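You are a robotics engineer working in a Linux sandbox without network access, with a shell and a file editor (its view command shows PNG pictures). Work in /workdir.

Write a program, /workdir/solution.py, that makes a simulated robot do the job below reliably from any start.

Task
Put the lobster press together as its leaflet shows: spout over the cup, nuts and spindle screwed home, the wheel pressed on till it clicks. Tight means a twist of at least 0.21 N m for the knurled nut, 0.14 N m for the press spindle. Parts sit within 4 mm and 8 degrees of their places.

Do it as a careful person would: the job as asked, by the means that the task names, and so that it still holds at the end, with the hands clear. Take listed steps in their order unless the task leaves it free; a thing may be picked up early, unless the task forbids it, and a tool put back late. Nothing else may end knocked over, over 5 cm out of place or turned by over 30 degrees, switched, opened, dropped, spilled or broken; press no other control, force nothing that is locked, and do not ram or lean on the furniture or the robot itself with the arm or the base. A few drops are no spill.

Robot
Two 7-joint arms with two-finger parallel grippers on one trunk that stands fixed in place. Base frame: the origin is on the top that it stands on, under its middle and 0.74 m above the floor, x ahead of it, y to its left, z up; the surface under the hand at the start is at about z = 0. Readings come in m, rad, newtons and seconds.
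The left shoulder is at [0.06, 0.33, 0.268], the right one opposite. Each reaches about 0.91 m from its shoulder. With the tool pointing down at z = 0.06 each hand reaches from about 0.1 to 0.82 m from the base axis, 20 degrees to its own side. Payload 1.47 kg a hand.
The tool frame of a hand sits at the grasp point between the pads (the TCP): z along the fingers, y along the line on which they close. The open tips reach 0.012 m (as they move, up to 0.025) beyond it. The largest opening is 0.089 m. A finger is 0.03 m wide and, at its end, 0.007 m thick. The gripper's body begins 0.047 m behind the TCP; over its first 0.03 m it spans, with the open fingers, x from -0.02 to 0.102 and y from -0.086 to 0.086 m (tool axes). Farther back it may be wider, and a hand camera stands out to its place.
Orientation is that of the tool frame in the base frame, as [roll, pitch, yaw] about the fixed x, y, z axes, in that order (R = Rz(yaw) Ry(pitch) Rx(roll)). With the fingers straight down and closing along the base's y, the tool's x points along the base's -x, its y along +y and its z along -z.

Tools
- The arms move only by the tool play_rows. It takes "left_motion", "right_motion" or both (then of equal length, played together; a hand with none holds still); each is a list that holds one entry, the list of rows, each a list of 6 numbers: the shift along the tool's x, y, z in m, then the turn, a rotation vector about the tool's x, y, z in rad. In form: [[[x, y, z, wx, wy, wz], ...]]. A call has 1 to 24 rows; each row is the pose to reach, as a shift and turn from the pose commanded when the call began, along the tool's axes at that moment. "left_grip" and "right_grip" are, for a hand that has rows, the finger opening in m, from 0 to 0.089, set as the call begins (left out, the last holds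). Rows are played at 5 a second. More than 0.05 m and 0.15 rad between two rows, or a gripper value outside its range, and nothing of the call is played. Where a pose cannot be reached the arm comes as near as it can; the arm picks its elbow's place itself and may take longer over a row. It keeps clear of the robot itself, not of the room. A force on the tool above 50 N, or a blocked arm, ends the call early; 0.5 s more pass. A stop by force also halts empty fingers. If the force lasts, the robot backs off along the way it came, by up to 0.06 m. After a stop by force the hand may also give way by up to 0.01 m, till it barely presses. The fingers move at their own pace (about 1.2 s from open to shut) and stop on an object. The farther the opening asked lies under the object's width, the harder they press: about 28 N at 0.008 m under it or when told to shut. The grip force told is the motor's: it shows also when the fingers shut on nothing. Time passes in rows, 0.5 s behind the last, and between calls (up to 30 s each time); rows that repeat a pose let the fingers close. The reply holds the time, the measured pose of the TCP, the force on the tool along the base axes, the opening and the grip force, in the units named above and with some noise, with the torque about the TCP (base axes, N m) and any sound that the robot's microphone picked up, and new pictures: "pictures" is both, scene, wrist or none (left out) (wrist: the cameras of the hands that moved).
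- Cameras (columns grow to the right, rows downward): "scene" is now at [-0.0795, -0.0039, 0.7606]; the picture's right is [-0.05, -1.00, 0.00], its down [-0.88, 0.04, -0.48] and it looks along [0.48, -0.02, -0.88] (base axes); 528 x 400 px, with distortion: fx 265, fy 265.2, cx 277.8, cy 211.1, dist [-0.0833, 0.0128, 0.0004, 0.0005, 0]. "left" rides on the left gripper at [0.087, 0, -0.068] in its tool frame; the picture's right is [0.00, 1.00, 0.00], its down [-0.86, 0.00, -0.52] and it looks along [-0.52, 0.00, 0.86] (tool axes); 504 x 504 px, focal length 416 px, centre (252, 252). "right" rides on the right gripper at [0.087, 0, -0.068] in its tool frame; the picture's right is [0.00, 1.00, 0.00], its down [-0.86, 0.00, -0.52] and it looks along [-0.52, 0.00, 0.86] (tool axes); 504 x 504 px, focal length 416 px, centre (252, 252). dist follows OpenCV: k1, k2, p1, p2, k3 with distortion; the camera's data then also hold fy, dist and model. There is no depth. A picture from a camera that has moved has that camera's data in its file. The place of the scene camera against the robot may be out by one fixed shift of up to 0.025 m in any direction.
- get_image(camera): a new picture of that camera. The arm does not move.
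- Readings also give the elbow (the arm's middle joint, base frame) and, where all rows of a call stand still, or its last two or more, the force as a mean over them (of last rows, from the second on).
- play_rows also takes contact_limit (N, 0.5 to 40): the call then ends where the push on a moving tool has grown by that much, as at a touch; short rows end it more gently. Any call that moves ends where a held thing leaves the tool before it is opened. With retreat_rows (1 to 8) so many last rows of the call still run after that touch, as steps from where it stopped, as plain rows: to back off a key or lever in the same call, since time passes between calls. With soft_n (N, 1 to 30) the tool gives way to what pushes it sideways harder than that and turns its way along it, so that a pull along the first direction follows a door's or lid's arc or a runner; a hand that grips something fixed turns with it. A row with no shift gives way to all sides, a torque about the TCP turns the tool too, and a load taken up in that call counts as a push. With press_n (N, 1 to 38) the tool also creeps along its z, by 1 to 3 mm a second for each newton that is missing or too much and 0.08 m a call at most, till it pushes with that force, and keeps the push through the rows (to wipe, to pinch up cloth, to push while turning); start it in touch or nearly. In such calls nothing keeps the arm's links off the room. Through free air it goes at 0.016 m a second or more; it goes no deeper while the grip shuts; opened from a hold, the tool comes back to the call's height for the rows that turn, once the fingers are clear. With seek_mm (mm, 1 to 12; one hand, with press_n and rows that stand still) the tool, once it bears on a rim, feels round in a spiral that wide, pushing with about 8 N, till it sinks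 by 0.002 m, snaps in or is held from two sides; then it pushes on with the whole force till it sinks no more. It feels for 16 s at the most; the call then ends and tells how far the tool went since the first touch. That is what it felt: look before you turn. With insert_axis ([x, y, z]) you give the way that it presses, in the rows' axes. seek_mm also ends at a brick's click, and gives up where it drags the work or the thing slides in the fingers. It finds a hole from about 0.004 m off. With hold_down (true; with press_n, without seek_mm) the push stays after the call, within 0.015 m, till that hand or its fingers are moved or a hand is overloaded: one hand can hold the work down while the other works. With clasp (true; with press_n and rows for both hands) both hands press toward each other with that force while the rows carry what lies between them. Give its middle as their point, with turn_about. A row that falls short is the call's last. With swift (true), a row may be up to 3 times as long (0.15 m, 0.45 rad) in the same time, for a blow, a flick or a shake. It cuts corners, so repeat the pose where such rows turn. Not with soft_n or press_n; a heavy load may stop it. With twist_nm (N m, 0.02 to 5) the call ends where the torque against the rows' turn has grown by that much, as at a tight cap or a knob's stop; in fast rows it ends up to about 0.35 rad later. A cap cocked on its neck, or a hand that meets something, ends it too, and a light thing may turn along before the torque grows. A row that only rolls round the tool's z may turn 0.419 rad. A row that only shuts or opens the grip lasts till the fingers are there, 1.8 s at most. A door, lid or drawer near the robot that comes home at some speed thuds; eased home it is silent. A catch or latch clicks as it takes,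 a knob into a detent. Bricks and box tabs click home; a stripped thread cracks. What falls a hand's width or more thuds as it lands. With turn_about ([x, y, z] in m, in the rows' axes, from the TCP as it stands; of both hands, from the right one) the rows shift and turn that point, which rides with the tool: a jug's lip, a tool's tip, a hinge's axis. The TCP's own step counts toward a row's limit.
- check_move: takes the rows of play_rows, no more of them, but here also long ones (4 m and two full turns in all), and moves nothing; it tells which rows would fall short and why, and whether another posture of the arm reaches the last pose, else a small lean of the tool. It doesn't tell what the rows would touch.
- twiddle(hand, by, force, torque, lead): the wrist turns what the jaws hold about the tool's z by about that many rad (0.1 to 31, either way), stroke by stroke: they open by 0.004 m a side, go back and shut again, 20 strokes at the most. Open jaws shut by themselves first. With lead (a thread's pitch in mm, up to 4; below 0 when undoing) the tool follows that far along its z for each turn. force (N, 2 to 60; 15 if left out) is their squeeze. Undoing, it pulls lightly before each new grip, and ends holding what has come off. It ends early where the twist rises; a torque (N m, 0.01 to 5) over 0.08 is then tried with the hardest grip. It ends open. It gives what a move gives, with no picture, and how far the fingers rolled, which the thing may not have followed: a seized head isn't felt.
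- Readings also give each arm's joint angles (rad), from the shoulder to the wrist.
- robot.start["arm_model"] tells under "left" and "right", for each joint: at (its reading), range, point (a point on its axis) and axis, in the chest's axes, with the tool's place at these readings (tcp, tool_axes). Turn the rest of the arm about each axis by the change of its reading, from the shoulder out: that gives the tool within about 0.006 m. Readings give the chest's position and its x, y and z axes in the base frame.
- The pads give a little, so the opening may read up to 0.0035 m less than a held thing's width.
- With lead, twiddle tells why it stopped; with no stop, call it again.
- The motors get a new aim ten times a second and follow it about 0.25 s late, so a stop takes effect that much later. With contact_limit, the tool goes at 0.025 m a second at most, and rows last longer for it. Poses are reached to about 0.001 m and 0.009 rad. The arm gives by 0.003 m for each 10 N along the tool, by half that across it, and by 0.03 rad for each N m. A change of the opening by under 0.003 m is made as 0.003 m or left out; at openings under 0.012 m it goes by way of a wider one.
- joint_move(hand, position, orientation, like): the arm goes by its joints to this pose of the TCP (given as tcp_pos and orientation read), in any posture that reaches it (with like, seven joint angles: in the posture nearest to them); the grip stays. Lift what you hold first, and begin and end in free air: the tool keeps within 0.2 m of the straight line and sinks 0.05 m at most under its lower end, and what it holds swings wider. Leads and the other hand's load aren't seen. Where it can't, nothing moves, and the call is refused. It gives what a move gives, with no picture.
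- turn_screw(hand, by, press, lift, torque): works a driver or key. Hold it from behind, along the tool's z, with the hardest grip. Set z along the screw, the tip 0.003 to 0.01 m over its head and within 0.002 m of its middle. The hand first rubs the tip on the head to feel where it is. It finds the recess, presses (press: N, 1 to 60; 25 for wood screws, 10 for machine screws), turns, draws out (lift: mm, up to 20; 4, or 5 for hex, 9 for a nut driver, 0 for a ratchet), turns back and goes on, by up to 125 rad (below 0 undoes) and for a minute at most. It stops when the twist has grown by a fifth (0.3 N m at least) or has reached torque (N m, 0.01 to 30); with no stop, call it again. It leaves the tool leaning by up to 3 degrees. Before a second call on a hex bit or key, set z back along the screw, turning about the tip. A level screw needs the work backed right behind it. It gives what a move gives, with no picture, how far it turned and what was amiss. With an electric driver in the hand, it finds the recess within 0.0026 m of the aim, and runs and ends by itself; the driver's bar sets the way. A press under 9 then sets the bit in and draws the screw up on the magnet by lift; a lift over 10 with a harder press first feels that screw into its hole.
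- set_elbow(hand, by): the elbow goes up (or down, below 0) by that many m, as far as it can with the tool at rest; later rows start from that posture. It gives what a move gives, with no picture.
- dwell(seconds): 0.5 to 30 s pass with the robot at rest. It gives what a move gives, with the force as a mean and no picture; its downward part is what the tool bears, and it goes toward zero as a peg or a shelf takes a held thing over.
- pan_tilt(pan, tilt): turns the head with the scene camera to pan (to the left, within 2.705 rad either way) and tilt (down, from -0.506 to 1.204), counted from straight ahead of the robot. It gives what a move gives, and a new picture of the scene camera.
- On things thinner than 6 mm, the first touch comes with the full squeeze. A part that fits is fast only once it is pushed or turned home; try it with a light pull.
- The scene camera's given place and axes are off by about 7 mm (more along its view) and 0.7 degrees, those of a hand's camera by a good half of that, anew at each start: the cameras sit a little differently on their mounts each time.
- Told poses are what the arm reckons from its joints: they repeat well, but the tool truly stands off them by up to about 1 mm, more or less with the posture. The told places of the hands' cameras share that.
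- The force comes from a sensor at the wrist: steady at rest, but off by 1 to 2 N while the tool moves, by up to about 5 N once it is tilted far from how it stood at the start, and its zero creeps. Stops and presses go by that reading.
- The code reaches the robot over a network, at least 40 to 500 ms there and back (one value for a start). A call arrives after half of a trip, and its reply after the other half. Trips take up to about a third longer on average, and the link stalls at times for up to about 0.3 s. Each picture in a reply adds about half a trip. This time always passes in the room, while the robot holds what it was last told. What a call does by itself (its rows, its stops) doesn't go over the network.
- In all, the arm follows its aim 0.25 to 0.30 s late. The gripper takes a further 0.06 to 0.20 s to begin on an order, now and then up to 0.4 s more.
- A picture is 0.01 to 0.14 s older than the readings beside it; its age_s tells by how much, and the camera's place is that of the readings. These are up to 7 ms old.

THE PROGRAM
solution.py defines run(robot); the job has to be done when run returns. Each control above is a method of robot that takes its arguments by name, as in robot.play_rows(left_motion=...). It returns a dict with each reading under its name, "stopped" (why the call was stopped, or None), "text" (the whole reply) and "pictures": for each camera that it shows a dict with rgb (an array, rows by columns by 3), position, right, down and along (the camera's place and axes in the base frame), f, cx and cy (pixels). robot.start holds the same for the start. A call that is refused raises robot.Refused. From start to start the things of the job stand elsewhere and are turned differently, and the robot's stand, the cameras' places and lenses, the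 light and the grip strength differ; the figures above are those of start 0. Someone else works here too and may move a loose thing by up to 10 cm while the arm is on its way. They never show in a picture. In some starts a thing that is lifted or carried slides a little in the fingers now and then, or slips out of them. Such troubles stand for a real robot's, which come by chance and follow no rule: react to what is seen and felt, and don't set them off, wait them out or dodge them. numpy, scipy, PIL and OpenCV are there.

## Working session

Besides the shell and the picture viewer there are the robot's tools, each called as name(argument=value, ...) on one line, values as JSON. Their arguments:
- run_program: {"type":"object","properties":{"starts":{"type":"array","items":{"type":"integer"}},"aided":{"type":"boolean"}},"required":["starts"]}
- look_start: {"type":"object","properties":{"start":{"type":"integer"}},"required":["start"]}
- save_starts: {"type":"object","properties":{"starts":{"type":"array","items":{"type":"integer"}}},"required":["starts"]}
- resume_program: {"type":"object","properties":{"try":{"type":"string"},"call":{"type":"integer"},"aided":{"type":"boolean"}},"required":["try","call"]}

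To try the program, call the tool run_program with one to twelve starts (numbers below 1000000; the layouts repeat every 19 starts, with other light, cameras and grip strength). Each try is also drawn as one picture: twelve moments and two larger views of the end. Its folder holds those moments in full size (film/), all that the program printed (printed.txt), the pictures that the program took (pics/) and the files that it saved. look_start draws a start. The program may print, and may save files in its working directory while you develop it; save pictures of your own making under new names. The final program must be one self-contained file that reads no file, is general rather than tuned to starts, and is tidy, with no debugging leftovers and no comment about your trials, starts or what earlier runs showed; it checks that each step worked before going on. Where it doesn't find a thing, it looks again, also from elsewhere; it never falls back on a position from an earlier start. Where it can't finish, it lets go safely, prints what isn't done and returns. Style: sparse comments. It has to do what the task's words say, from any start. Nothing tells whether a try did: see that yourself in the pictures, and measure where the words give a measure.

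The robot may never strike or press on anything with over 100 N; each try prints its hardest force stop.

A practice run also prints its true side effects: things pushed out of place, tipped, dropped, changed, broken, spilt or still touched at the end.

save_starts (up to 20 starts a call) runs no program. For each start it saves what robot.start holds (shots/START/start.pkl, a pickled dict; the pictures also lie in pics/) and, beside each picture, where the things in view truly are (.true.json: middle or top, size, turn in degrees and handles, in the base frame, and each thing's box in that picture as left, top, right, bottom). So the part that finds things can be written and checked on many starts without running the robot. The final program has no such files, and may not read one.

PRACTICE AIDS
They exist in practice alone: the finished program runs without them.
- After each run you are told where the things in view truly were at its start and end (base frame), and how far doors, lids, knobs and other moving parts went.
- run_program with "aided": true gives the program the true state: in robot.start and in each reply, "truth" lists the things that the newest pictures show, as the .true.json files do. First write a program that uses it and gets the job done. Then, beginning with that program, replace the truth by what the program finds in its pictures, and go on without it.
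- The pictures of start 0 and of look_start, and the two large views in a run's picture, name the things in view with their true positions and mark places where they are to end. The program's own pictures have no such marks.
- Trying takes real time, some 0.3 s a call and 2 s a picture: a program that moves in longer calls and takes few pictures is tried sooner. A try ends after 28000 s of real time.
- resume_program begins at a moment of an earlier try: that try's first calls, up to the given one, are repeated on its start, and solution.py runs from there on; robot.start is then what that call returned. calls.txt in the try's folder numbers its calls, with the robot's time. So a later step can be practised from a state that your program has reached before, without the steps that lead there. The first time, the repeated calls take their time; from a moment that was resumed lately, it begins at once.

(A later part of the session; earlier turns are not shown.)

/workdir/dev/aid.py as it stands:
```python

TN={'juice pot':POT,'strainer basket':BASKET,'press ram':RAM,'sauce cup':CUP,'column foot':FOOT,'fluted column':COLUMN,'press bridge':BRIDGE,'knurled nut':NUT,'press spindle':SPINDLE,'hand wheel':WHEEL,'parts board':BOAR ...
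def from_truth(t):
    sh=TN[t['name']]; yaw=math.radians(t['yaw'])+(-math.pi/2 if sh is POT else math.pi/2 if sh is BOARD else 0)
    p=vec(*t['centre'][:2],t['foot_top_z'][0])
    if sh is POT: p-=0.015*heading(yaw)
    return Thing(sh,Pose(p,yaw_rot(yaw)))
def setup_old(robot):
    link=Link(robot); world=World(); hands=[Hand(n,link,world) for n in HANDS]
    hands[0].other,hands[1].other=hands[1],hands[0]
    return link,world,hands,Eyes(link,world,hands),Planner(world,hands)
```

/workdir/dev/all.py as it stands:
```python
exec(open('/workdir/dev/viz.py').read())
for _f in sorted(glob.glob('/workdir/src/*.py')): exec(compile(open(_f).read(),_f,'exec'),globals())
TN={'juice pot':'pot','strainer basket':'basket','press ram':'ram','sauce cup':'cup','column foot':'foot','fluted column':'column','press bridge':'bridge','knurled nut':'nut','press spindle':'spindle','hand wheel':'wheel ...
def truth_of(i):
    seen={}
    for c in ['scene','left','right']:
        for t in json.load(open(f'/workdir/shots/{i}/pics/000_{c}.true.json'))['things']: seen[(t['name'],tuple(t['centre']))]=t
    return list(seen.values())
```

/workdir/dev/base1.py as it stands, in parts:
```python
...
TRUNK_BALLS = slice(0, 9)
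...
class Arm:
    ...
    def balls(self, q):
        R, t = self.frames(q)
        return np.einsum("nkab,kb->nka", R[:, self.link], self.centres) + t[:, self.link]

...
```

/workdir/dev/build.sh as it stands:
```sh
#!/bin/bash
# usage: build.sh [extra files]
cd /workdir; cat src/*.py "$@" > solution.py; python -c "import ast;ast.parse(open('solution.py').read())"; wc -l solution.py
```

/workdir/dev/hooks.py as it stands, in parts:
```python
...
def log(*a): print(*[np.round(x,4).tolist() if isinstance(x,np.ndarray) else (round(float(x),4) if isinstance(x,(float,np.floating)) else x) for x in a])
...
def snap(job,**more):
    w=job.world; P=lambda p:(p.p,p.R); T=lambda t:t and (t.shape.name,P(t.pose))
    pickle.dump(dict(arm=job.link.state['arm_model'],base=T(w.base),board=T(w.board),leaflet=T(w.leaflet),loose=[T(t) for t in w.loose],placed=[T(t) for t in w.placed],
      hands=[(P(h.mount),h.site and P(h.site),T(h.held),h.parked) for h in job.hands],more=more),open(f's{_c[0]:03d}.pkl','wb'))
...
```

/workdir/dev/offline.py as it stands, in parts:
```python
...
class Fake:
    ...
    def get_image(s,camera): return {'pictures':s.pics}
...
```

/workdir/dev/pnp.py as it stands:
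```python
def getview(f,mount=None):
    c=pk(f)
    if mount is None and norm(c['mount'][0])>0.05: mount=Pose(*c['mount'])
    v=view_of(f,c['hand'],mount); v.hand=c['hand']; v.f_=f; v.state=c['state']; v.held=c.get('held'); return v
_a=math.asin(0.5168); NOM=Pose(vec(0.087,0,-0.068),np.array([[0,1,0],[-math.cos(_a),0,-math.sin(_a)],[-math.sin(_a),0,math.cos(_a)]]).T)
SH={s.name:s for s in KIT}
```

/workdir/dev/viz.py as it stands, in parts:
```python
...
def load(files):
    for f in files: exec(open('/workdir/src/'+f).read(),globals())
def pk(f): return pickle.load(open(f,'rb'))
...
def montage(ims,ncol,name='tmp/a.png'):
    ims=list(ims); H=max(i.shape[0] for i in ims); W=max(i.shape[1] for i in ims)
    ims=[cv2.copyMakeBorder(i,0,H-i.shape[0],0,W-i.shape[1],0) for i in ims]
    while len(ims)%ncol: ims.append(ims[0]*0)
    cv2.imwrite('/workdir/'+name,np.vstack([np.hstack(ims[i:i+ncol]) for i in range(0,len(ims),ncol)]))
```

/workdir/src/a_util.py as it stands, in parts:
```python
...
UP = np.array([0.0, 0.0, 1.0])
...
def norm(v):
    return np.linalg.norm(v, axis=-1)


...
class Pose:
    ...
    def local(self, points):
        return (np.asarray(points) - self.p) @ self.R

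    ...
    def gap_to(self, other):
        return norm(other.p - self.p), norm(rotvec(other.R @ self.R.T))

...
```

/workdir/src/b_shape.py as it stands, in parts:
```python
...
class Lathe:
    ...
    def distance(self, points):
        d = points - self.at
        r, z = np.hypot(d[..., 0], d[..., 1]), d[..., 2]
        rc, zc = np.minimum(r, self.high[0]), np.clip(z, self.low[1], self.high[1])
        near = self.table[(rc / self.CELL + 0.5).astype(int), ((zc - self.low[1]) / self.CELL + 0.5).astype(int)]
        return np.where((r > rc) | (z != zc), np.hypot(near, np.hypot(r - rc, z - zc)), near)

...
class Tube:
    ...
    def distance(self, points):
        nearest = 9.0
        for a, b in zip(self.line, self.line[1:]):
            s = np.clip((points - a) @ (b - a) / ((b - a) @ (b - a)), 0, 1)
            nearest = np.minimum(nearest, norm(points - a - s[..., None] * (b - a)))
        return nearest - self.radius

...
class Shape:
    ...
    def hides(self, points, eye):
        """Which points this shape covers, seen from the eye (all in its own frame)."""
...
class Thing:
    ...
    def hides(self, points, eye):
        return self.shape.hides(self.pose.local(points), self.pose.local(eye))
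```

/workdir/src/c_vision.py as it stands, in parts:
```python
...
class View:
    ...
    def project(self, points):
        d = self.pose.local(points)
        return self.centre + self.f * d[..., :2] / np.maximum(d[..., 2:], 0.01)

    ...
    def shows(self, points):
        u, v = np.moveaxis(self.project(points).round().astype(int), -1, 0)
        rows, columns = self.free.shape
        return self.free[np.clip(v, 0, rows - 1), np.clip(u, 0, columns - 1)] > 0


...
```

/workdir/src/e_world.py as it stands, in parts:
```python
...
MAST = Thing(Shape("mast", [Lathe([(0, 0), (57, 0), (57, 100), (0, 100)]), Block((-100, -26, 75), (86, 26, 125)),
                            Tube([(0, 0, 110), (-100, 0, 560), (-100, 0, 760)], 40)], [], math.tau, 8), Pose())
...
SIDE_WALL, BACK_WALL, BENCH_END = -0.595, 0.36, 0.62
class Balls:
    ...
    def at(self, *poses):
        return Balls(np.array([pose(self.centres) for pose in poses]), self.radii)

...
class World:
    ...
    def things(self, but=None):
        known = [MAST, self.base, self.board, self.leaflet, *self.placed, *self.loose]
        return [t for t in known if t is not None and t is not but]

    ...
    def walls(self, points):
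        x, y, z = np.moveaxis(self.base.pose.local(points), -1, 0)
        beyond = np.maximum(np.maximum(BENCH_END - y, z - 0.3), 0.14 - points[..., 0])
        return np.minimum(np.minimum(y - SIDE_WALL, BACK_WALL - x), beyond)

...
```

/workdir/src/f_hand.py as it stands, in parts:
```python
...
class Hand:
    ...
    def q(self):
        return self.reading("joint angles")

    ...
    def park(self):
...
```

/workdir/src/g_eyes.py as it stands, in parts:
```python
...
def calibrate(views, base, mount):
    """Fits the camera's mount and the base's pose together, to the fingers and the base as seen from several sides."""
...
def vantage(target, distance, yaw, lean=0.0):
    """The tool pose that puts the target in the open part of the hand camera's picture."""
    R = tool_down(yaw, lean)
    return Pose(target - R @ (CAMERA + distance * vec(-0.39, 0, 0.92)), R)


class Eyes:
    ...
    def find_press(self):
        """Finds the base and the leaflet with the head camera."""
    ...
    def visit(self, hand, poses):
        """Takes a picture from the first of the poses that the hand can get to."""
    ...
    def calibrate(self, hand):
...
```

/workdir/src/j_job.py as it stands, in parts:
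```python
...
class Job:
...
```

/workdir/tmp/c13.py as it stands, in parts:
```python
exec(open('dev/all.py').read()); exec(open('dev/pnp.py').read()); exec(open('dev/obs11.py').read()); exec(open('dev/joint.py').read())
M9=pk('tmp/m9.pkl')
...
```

View /workdir/runs/015_start0/film.png

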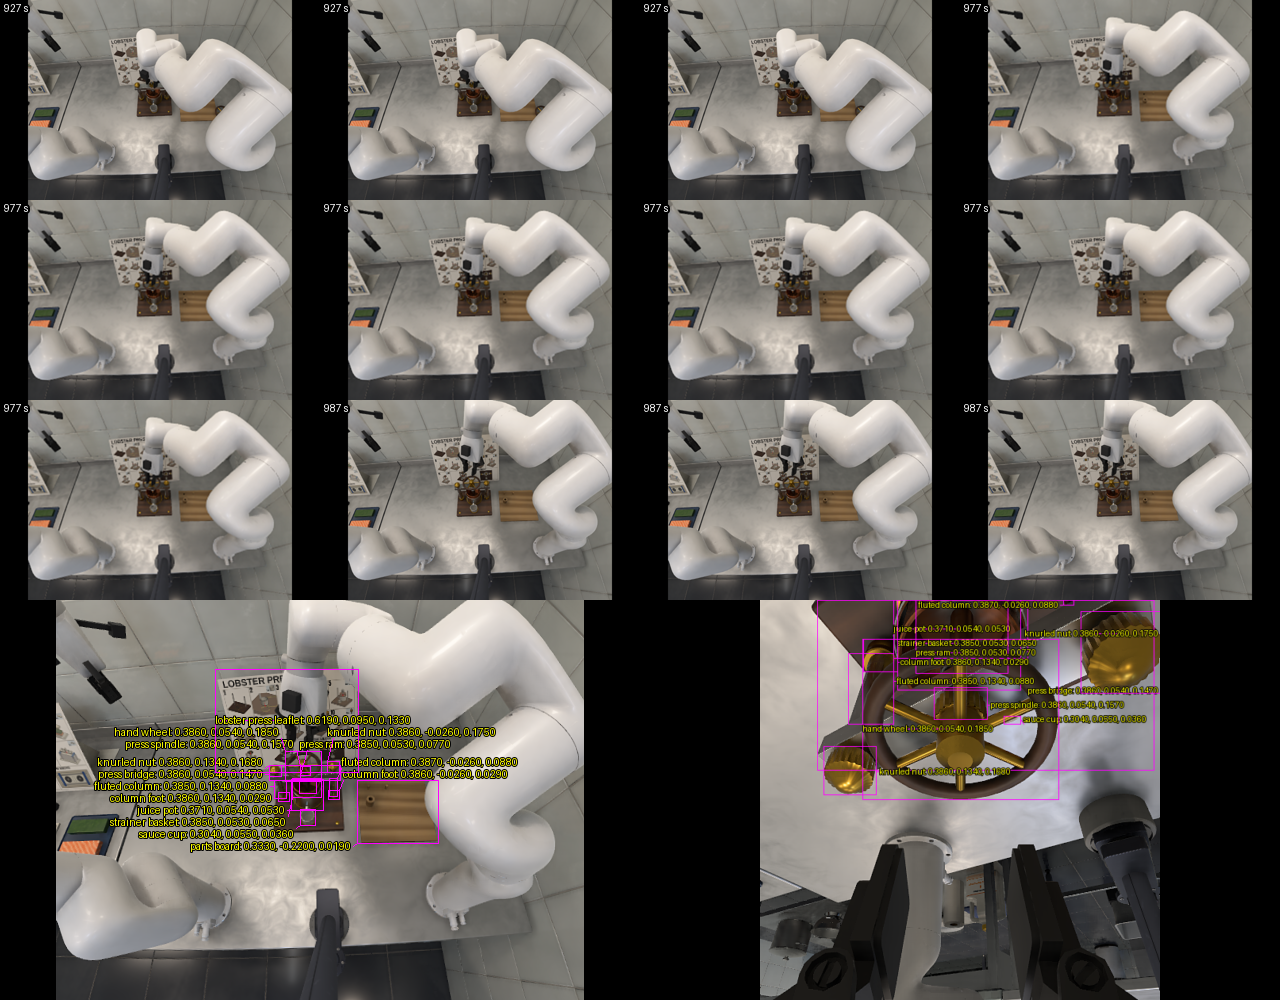

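```bash
cd /workdir && cat tmp/leaf.py; ls tmp/*.png runs/002_start1 | head -40; cat shots/0/pics/000_scene.true.json | python -c "
import json,sys
d=json.load(sys.stdin); print(d.keys()); 
for t in d['things']: print({k:v for k,v in t.items()})"
```

```text
import pickle, cv2, numpy as np
ims=[cv2.rotate(pickle.load(open(f'runs/004_start1/leaf{k}.pkl','rb'))['rgb'][:,:,::-1].copy(),cv2.ROTATE_180) for k in range(3)]
cv2.imwrite('tmp/a.png',cv2.resize(np.hstack(ims),None,fx=1.3,fy=1.3,interpolation=cv2.INTER_CUBIC))
ims=[pickle.load(open(f'runs/004_start1/room{k}.pkl','rb'))['rgb'][:,:,::-1].copy() for k in range(8)]
cv2.imwrite('tmp/b.png',np.vstack([np.hstack(ims[:4]),np.hstack(ims[4:])]))
tmp/a.png
tmp/b.png
tmp/sheet0.png
tmp/sheet1.png
tmp/sheet2.png

runs/002_start1:
pics
dict_keys(['time_s', 'things'])
{'name': 'juice pot', 'centre': [0.39, 0.245, 0.033], 'size': [0.092, 0.122, 0.066], 'yaw': -28.0, 'tilt': 0, 'foot_top_z': [0.0, 0.066], 'box': [171, 176, 208, 211]}
{'name': 'strainer basket', 'centre': [0.463, 0.413, 0.041], 'size': [0.082, 0.082, 0.082], 'yaw': -158.0, 'tilt': 0, 'foot_top_z': [0.0, 0.082], 'box': [127, 160, 162, 195]}
{'name': 'press ram', 'centre': [0.278, 0.39, 0.049], 'size': [0.073, 0.073, 0.098], 'yaw': -132.0, 'tilt': 0, 'foot_top_z': [0.0, 0.098], 'box': [127, 216, 158, 245]}
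{'name': 'sauce cup', 'centre': [0.149, 0.093, 0.016], 'size': [0.042, 0.042, 0.031], 'yaw': 6.0, 'tilt': 0, 'foot_top_z': [0.0, 0.031], 'box': [230, 261, 247, 278]}
{'name': 'column foot', 'centre': [0.392, -0.283, 0.017], 'size': [0.032, 0.032, 0.018], 'yaw': -138.0, 'tilt': 0, 'foot_top_z': [0.008, 0.026], 'box': [350, 186, 362, 197]}
{'name': 'fluted column', 'centre': [0.415, -0.142, 0.058], 'size': [0.022, 0.022, 0.1], 'yaw': -91.0, 'tilt': 0, 'foot_top_z': [0.008, 0.108], 'box': [309, 167, 320, 192]}
{'name': 'column foot', 'centre': [0.219, 0.099, 0.009], 'size': [0.032, 0.032, 0.018], 'yaw': 83.0, 'tilt': 0, 'foot_top_z': [0.0, 0.018], 'box': [232, 241, 244, 253]}
{'name': 'fluted column', 'centre': [0.413, -0.202, 0.058], 'size': [0.022, 0.022, 0.1], 'yaw': -91.0, 'tilt': 0, 'foot_top_z': [0.008, 0.108], 'box': [326, 167, 339, 191]}
{'name': 'press bridge', 'centre': [0.173, -0.17, 0.009], 'size': [0.196, 0.03, 0.018], 'yaw': -85.0, 'tilt': 0, 'foot_top_z': [0.0, 0.018], 'box': [296, 248, 365, 268]}
{'name': 'knurled nut', 'centre': [0.253, -0.055, 0.013], 'size': [0.029, 0.029, 0.025], 'yaw': 127.0, 'tilt': 0, 'foot_top_z': [0.0, 0.025], 'box': [284, 230, 294, 239]}
{'name': 'knurled nut', 'centre': [0.55, -0.223, 0.013], 'size': [0.029, 0.029, 0.025], 'yaw': 85.0, 'tilt': 0, 'foot_top_z': [0.0, 0.025], 'box': [326, 151, 335, 160]}
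{'name': 'press spindle', 'centre': [0.468, -0.053, 0.029], 'size': [0.028, 0.028, 0.058], 'yaw': -169.0, 'tilt': 0, 'foot_top_z': [0.0, 0.058], 'box': [280, 166, 288, 179]}
{'name': 'hand wheel', 'centre': [0.268, -0.368, 0.015], 'size': [0.103, 0.103, 0.027], 'yaw': -25.0, 'tilt': 6, 'foot_top_z': [-0.006, 0.035], 'box': [374, 211, 404, 240]}
{'name': 'lobster press leaflet', 'centre': [0.619, 0.095, 0.133], 'size': [0.42, 0.193, 0.265], 'yaw': -87.0, 'tilt': 0, 'foot_top_z': [0.0, 0.265], 'box': [168, 68, 302, 172]}
{'name': 'parts board', 'centre': [0.333, -0.22, 0.019], 'size': [0.23, 0.22, 0.038], 'yaw': -91.0, 'tilt': 0, 'foot_top_z': [0.0, 0.038], 'box': [301, 180, 381, 243]}
```

```bash
cd /workdir && cat > tmp/t1.py <<'E'
exec(open('dev/all.py').read())
for i in range(19):
    T=truth_of(i); s=f'{i:2d} '
    names=[TN.get(t['name'],t['name']) for t in T]
    for t in T:
        n=TN.get(t['name'],t['name'])
        if n in('leaflet',): continue
        s+=f"{n[:4]}({t['centre'][0]*100:.0f},{t['centre'][1]*100:.0f}"+(f",z{t['centre'][2]*1000:.0f}t{t['tilt']}" if t['tilt'] else (f",^{t['foot_top_z'][0]*1000:.0f}" if t['foot_top_z'][0]>0.002 else ''))+') '
    print(s,len(T))
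E
python tmp/t1.py
```

```text
 0 pot(39,24) bask(46,41) ram(28,39) cup(15,9) foot(39,-28,^8) colu(42,-14,^8) foot(22,10) colu(41,-20,^8) brid(17,-17) nut(25,-6) nut(55,-22) spin(47,-5) whee(27,-37,z15t6) boar(33,-22)  15
 1 pot(37,35) bask(34,50) ram(22,17) cup(14,1) foot(22,7) colu(45,-8,^8) foot(21,-9) colu(45,-14,^8) brid(19,-24) nut(36,-19,^8) nut(33,-4,z18t33) spin(53,-26,z13t74) whee(37,-35) boar(37,-16)  15
 2 pot(42,2) bask(28,24) ram(22,-4) cup(10,3) foot(47,-32) colu(45,-38,^8) foot(19,-17) colu(45,-44,^8) nut(47,-26) nut(31,-61) whee(48,-54,z20t14) boar(37,-46)  13
 3 pot(19,4) bask(56,33) ram(29,28) cup(28,19) foot(41,19) colu(45,-13,^8) foot(22,-8) colu(45,-19,^8) brid(28,-21,^8) nut(40,-37) nut(35,-25,^8) spin(18,-21) whee(48,-28,z20t13) boar(37,-21)  15
 4 pot(35,14) bask(50,33) ram(19,-7) cup(12,20) foot(20,-19) colu(45,-23,^8) foot(14,-21) colu(45,-29,^8) brid(28,-31,^8) nut(39,-18) nut(29,-46) spin(39,-23,^9) whee(42,-36,^8) boar(37,-31)  15
 5 pot(43,-1) bask(35,15) ram(23,-11) cup(18,-2) foot(45,-34,z13t16) colu(46,-39,^8) foot(26,-66) colu(46,-45,^8) brid(17,-52) nut(21,-32) nut(30,-50,^8) spin(22,-20) whee(49,-58,z20t13) boar(38,-47)  15
 6 pot(43,18) bask(50,39) ram(25,21) cup(16,-3) foot(15,8) colu(45,-18,^8) foot(45,-12) colu(45,-24,^8) brid(22,-30,z14t5) nut(17,-15) spin(22,11) whee(42,-31,^8) boar(37,-26)  14
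 7 pot(35,16) bask(53,22) ram(36,34) cup(24,17) foot(19,-5) colu(45,-23,^8) foot(25,8) colu(45,-29,^8) brid(30,-45,z15t4) nut(16,-11) nut(24,-11) spin(39,-51) whee(51,-39,z15t6) boar(37,-31)  15
 8 pot(35,27) bask(35,44) ram(22,40) cup(13,21) foot(12,-10) colu(40,-8,^8) foot(32,-2) colu(40,-14,^8) brid(16,-25) nut(13,5) nut(28,-33) spin(19,7) whee(39,-23,^8) boar(32,-16)  15
 9 pot(37,36) bask(23,30) ram(6,11) cup(22,22) colu(35,-13,^8) foot(36,-2) colu(35,-19,^8) brid(19,-18,^8) nut(15,7) nut(10,-11) spin(5,-22) whee(50,-30) boar(27,-21)  14
10 pot(44,30) bask(47,45) ram(22,42) cup(21,23) foot(24,12) colu(45,-8,^8) foot(48,0) colu(45,-14,^8) brid(22,-17,z14t4) nut(28,-5,^8) nut(33,-31) spin(40,-12,^8) whee(49,-25,z15t6) boar(37,-16)  15
11 pot(30,26) bask(44,37) ram(18,45) cup(47,11) foot(21,14) colu(45,-8,^8) foot(39,-35) colu(45,-14,^8) brid(15,-5) nut(19,-25) nut(24,-34) spin(35,-1) whee(42,-21,^8) boar(37,-16)  15
12 pot(28,19) bask(40,32) ram(20,34) cup(6,18) foot(27,-31,^8) colu(34,-17,^8) foot(25,-45) colu(34,-23,^8) brid(17,-25,^8) nut(23,-22,^8) nut(6,-22) spin(39,-0) whee(38,-33,z20t13) boar(26,-25)  15
13 pot(45,33) ram(18,10) cup(35,33) foot(64,-19) colu(45,-8,^8) foot(16,1) colu(45,-14,^8) brid(33,-33) nut(35,-2) nut(16,-10) spin(46,13) whee(42,-21,^8) boar(37,-16)  14
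14 pot(34,31) bask(40,49) ram(28,44) cup(18,24) foot(16,1) colu(40,-8,^8) foot(19,8) colu(40,-14,^8) brid(23,-16,^8) nut(44,-3) nut(21,-29) spin(28,-20,^8) whee(40,-23,^8) boar(32,-16)  15
15 pot(42,29) bask(47,48) ram(18,26) cup(24,3) foot(30,-6,^8) colu(45,-8,^8) foot(36,-33) colu(45,-14,^8) brid(25,-20,z17t10) nut(48,-2) nut(37,-19,^8) spin(12,-2) whee(48,-24,^8) boar(37,-16)  15
16 pot(36,16) bask(29,35) ram(23,11) cup(8,11) foot(42,-3) colu(42,-28,^8) foot(44,-38,^8) colu(42,-34,^8) brid(18,-42,z14t3) nut(33,-18) nut(27,-20) spin(50,-28) whee(8,-18) boar(34,-36)  15
17 pot(35,15) bask(45,34) ram(27,34) cup(14,0) foot(12,7) colu(41,-14,^8) foot(29,-30,^8) colu(41,-20,^8) brid(24,-13,^8) nut(10,-18) nut(25,-44) spin(41,-3) whee(43,-30,^8) boar(33,-23)  15
18 pot(42,5) bask(28,16) ram(8,11) cup(27,7) foot(61,-37) colu(45,-30,^8) foot(22,-13) colu(45,-36,^8) brid(21,-45,z14t3) nut(30,-23) nut(41,-40,^8) spin(46,-11) whee(47,-53,z15t6) boar(38,-39)  15
```

View /workdir/tmp/sheet0.png

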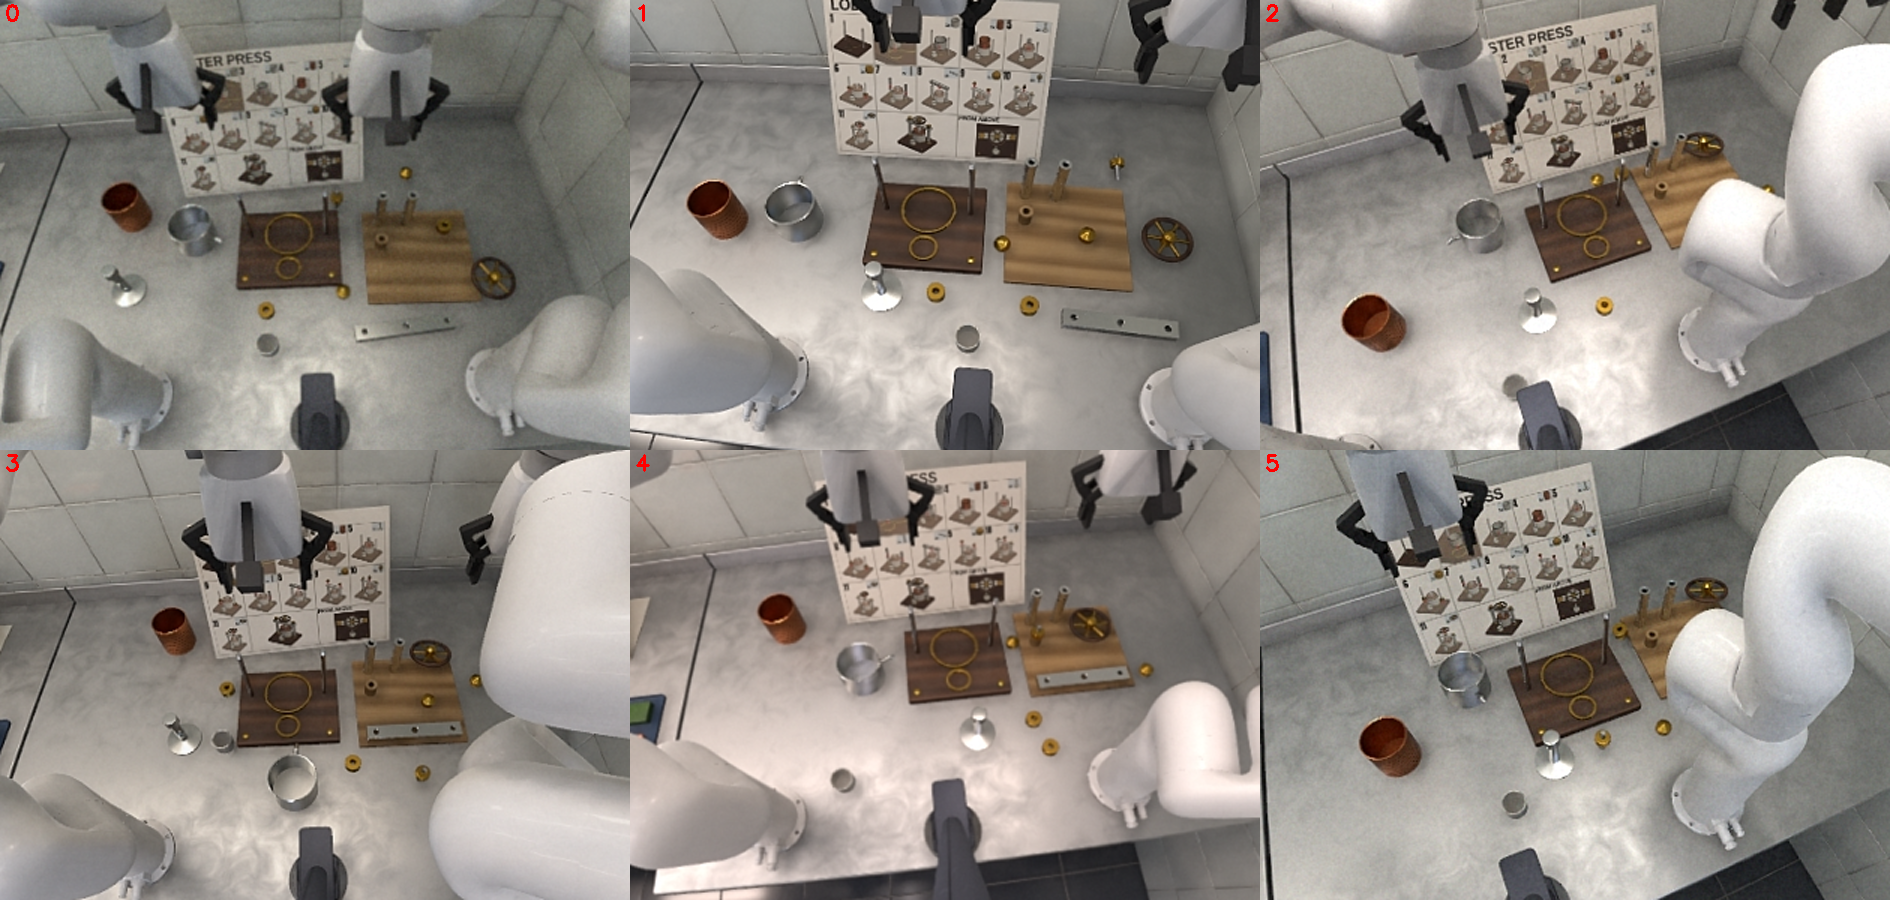

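```bash
cd /workdir && df -h . | tail -1 && du -sh runs && cat > dev/p_sv2.py <<'E'

class Chart:
    """How much each spot of the bench still needs looking at."""

    def __init__(self, world, hands, near, spread):
        spots = np.stack(np.meshgrid(np.arange(0, 0.85, 0.025), np.arange(-1, 1, 0.025), [0.012]), -1).reshape(-1, 3)
        spots[world.base.distance(spots) < 0, 2] += 0.02
        room = np.min([world.walls(spots), MAST.distance(spots), world.leaflet.distance(spots) + 0.01,
                       *(norm((spots - h.arm.foot)[:, :2]) - 0.06 for h in hands)], 0)
        behind = (np.abs(world.leaflet.pose.local(spots) - [0.2, 0, 0]) < [0.2, 0.21, 1]).all(1)
        self.world, self.spots = world, spots[(room > 0.015) & ~behind]
        self.need = 1 / (1 + (norm(self.spots - near) / spread) ** 4)

    def framed(self, view):
        seen = view.shows(self.spots) & (norm(self.spots - view.pose.p) < 0.56)
        uv = view.project(self.spots) - view.centre
        return seen & (np.abs(uv).max(1) < view.centre.min() - 25)

    def visible(self, view, robot):
        seen = self.framed(view)
        for thing in [robot, *self.world.things()]:
            seen[seen] = ~thing.hides(self.spots[seen] + 0.012 * UP, view.pose.p)
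        return seen

    def mark(self, view):
        self.need[self.framed(view)] *= 0.8
        self.need[self.visible(view, view.robot)] *= 0.1

    def outlooks(self, hands):
        """Hands and tool poses, those first that show the most of what is needed."""
        options = []
        targets = []
        for i in np.argsort(-self.need)[:600]:
            if all(norm(self.spots[i] - t) > 0.09 for t in targets):
                targets.append(self.spots[i])
        for hand in hands:
            lens = copy.copy(hand.lens)
            for target in targets:
                for yaw in np.arange(8) * math.pi / 4:
                    pose = vantage(target, 0.4, yaw)
                    if 0.22 < norm((pose.p - hand.arm.foot)[:2]) < 0.62 and self.world.walls(pose.p) > 0.1:
                        lens.pose = pose @ hand.mount
                        shift, turn = hand.pose.gap_to(pose)
                        ease = 1 / (1 + 0.3 * shift + 0.08 * turn + 0.5 * hand.parked)
                        options.append((self.need[self.framed(lens)].sum() * ease, ease, hand, pose))
        options.sort(key=lambda o: -o[0])
        for first in range(0, len(options), 25):
            rated = []
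            for _, ease, hand, pose in options[first:first + 25]:
                lens = copy.copy(hand.lens)
                lens.pose = pose @ hand.mount
                rated.append((self.need[self.visible(lens, hand.trunk() + hand.other.trunk())].sum() * ease, hand, pose))
            yield from sorted(rated, key=lambda o: -o[0])

def _trunk(self): return Balls(self.arm.balls(self.q[None])[:, TRUNK_BALLS], self.arm.radii[TRUNK_BALLS])
Hand.trunk=_trunk

def run(robot):
    job=Job(robot); world,eyes=job.world,job.eyes; t0=time.process_time(); eyes.find_press()
    V=[]
    for hand in job.hands[::-1]:
        vs=eyes.calibrate(hand); hand.lens=vs[0]; V+=vs; log(hand.name,hand.site.p,hand.site.yaw,len(vs))
    snap(job)
    chart=Chart(world,job.hands,world.base.pose.p,0.5)
    for v in V: chart.mark(v)
    for k in range(12):
        for gain,hand,pose in chart.outlooks(job.hands):
            v=eyes.visit(hand,[pose])
            if v is not None: break
        chart.mark(v); 
        if k%4==3: log(k,hand.name,gain,(chart.need>0.15).sum(),job.link.state['clock'],time.process_time()-t0)
    job.hands[0].park(); job.hands[1].park()
    p=robot.get_image(camera='scene'); pickle.dump(dict(p['pictures']['scene'],truth=p.get('truth')),open('scene.pkl','wb'))
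E
dev/build.sh dev/hooks.py dev/aid.py dev/p_sv2.py
```

```text
/dev/vda        252G  2.0G   80G   3% /
460M	runs
1522 solution.py
```

run_program(starts=[1,2], aided=true)

```text
start 1: the program ran to its end; ended at 144 s after 56 calls; force stops 0; side effects: none; picture: runs/016_start1/film.png
truly, at the start (base frame, m): juice pot middle [0.37, 0.354, 0.033], turned 92.0 degrees; strainer basket middle [0.345, 0.499, 0.041], turned 14.0 degrees; press ram middle [0.221, 0.169, 0.049], turned -122.0 degrees; sauce cup middle [0.144, 0.012, 0.016], turned 171.0 degrees; column foot middle [0.225, 0.074, 0.009], turned -71.0 degrees; fluted column middle [0.446, -0.078, 0.058], turned -90.0 degrees; column foot middle [0.212, -0.089, 0.009], turned 171.0 degrees; fluted column middle [0.446, -0.138, 0.058], turned -90.0 degrees; press bridge middle [0.19, -0.243, 0.009], turned -93.0 degrees; knurled nut middle [0.357, -0.193, 0.021], turned -101.0 degrees; knurled nut middle [0.328, -0.036, 0.018], turned 100.0 degrees; press spindle middle [0.529, -0.265, 0.013], turned -147.0 degrees; hand wheel middle [0.367, -0.348, 0.014], turned -155.0 degrees; lobster press leaflet middle [0.62, 0.104, 0.133], turned -90.0 degrees; parts board middle [0.366, -0.158, 0.019], turned -90.0 degrees
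truly, at the end (base frame, m): juice pot middle [0.37, 0.354, 0.033], turned 92.0 degrees; strainer basket middle [0.345, 0.499, 0.041], turned 14.0 degrees; press ram middle [0.221, 0.169, 0.049], turned -122.0 degrees; sauce cup middle [0.144, 0.012, 0.016], turned 171.0 degrees; column foot middle [0.225, 0.074, 0.009], turned -71.0 degrees; fluted column middle [0.446, -0.078, 0.058], turned -90.0 degrees; column foot middle [0.212, -0.089, 0.009], turned 171.0 degrees; fluted column middle [0.446, -0.138, 0.058], turned -90.0 degrees; press bridge middle [0.19, -0.243, 0.009], turned -93.0 degrees; knurled nut middle [0.357, -0.193, 0.021], turned -101.0 degrees; knurled nut middle [0.328, -0.036, 0.018], turned 100.0 degrees; press spindle middle [0.529, -0.265, 0.013], turned -147.0 degrees; hand wheel middle [0.367, -0.348, 0.014], turned -155.0 degrees
right [0.387, 0.1042, 0.0001] -0.0006 3
left [0.3871, 0.1034, 0.0004] -0.0 3
3 left 41.6426 245 76.4 4.9603
7 left 10.7203 70 105.6 6.0432
11 left 4.305 7 138.4 7.1456

start 2: the program ran to its end; ended at 178 s after 57 calls; force stops 0; side effects: none; picture: runs/016_start2/film.png
truly, at the start (base frame, m): juice pot middle [0.419, 0.02, 0.033], turned -164.0 degrees; strainer basket middle [0.285, 0.235, 0.041], turned -96.0 degrees; press ram middle [0.217, -0.044, 0.049], turned 152.0 degrees; sauce cup middle [0.099, 0.031, 0.016], turned 161.0 degrees; column foot middle [0.468, -0.321, 0.009], turned -98.0 degrees; fluted column middle [0.446, -0.378, 0.058], turned -90.0 degrees; column foot middle [0.187, -0.168, 0.009], turned 0.0 degrees; fluted column middle [0.446, -0.438, 0.058], turned -90.0 degrees; knurled nut middle [0.47, -0.263, 0.013], turned 177.0 degrees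; knurled nut middle [0.313, -0.612, 0.013], turned 172.0 degrees; hand wheel middle [0.483, -0.536, 0.02], turned 165.0 degrees; lobster press leaflet middle [0.611, -0.247, 0.133], turned -90.0 degrees; parts board middle [0.366, -0.458, 0.019], turned -90.0 degrees
truly, at the end (base frame, m): juice pot middle [0.419, 0.02, 0.033], turned -164.0 degrees; strainer basket middle [0.285, 0.235, 0.041], turned -96.0 degrees; press ram middle [0.217, -0.044, 0.049], turned 152.0 degrees; sauce cup middle [0.099, 0.031, 0.016], turned 161.0 degrees; column foot middle [0.468, -0.321, 0.009], turned -98.0 degrees; fluted column middle [0.446, -0.378, 0.058], turned -90.0 degrees; column foot middle [0.187, -0.168, 0.009], turned 0.0 degrees; fluted column middle [0.446, -0.438, 0.058], turned -90.0 degrees; press bridge middle [0.184, -0.489, 0.014], turned -152.0 degrees; knurled nut middle [0.47, -0.263, 0.013], turned 177.0 degrees; knurled nut middle [0.313, -0.612, 0.013], turned 172.0 degrees; press spindle middle [0.188, -0.383, 0.029], turned 29.0 degrees; hand wheel middle [0.483, -0.536, 0.02], turned 165.0 degrees; parts board middle [0.366, -0.458, 0.019], turned -90.0 degrees; spinach layer middle [0.314, 0.54, 0.013], turned -90.0 degrees
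right [0.386, -0.1958, 0.0007] 0.0033 3
left [0.3871, -0.1959, 0.0008] 0.0022 3
3 right 46.1172 184 80.0 10.071
7 right 9.5055 26 128.1 13.9275
11 left 2.5134 4 173.6 15.6067
```

```bash
cd /workdir && cat > tmp/t2.py <<'E'
exec(open('dev/all.py').read()); exec(open('dev/pnp.py').read())
ims=[]
for f in sorted(glob.glob(f'runs/{sys.argv[1]}/v*.pkl')):
    c=pk(f); im=cv2.resize(c['rgb'][::-1,::-1,::-1],(315,315),interpolation=cv2.INTER_AREA); cv2.putText(im,f[-7:-4]+c['hand'][0],(3,14),0,0.5,(0,0,255),2); ims.append(im)
montage(ims,6)
E
python tmp/t2.py 016_start2
```

```text
(no output)
```

View /workdir/tmp/a.png

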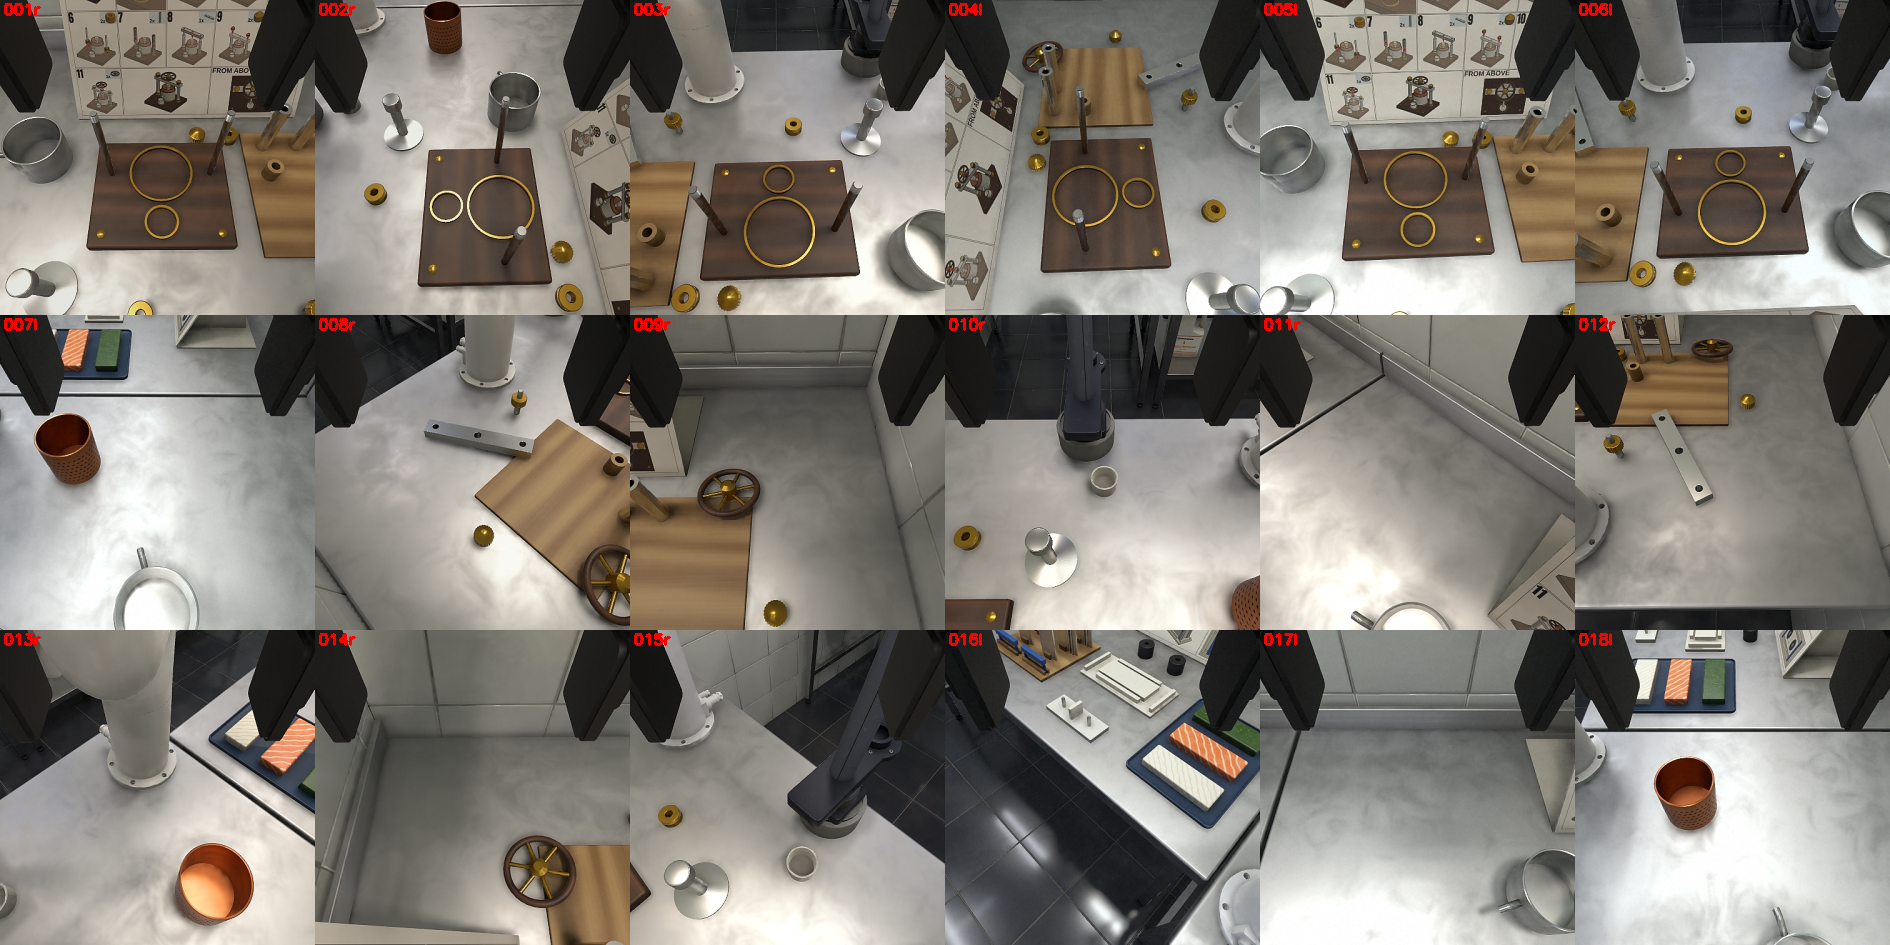

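```bash
cd /workdir && python - <<'E'
s=open('dev/p_sv2.py').read()
s=s.replace("world.leaflet.distance(spots) + 0.01,","world.leaflet.distance(spots) + 0.01, BENCH_END - world.base.pose.local(spots)[:, 1],")
s=s.replace("range(12)","range(9)").replace("if k%4==3:","if k==8:")
open('dev/p_sv2.py','w').write(s)
E
dev/build.sh dev/hooks.py dev/aid.py dev/p_sv2.py
```

```text
1522 solution.py
```

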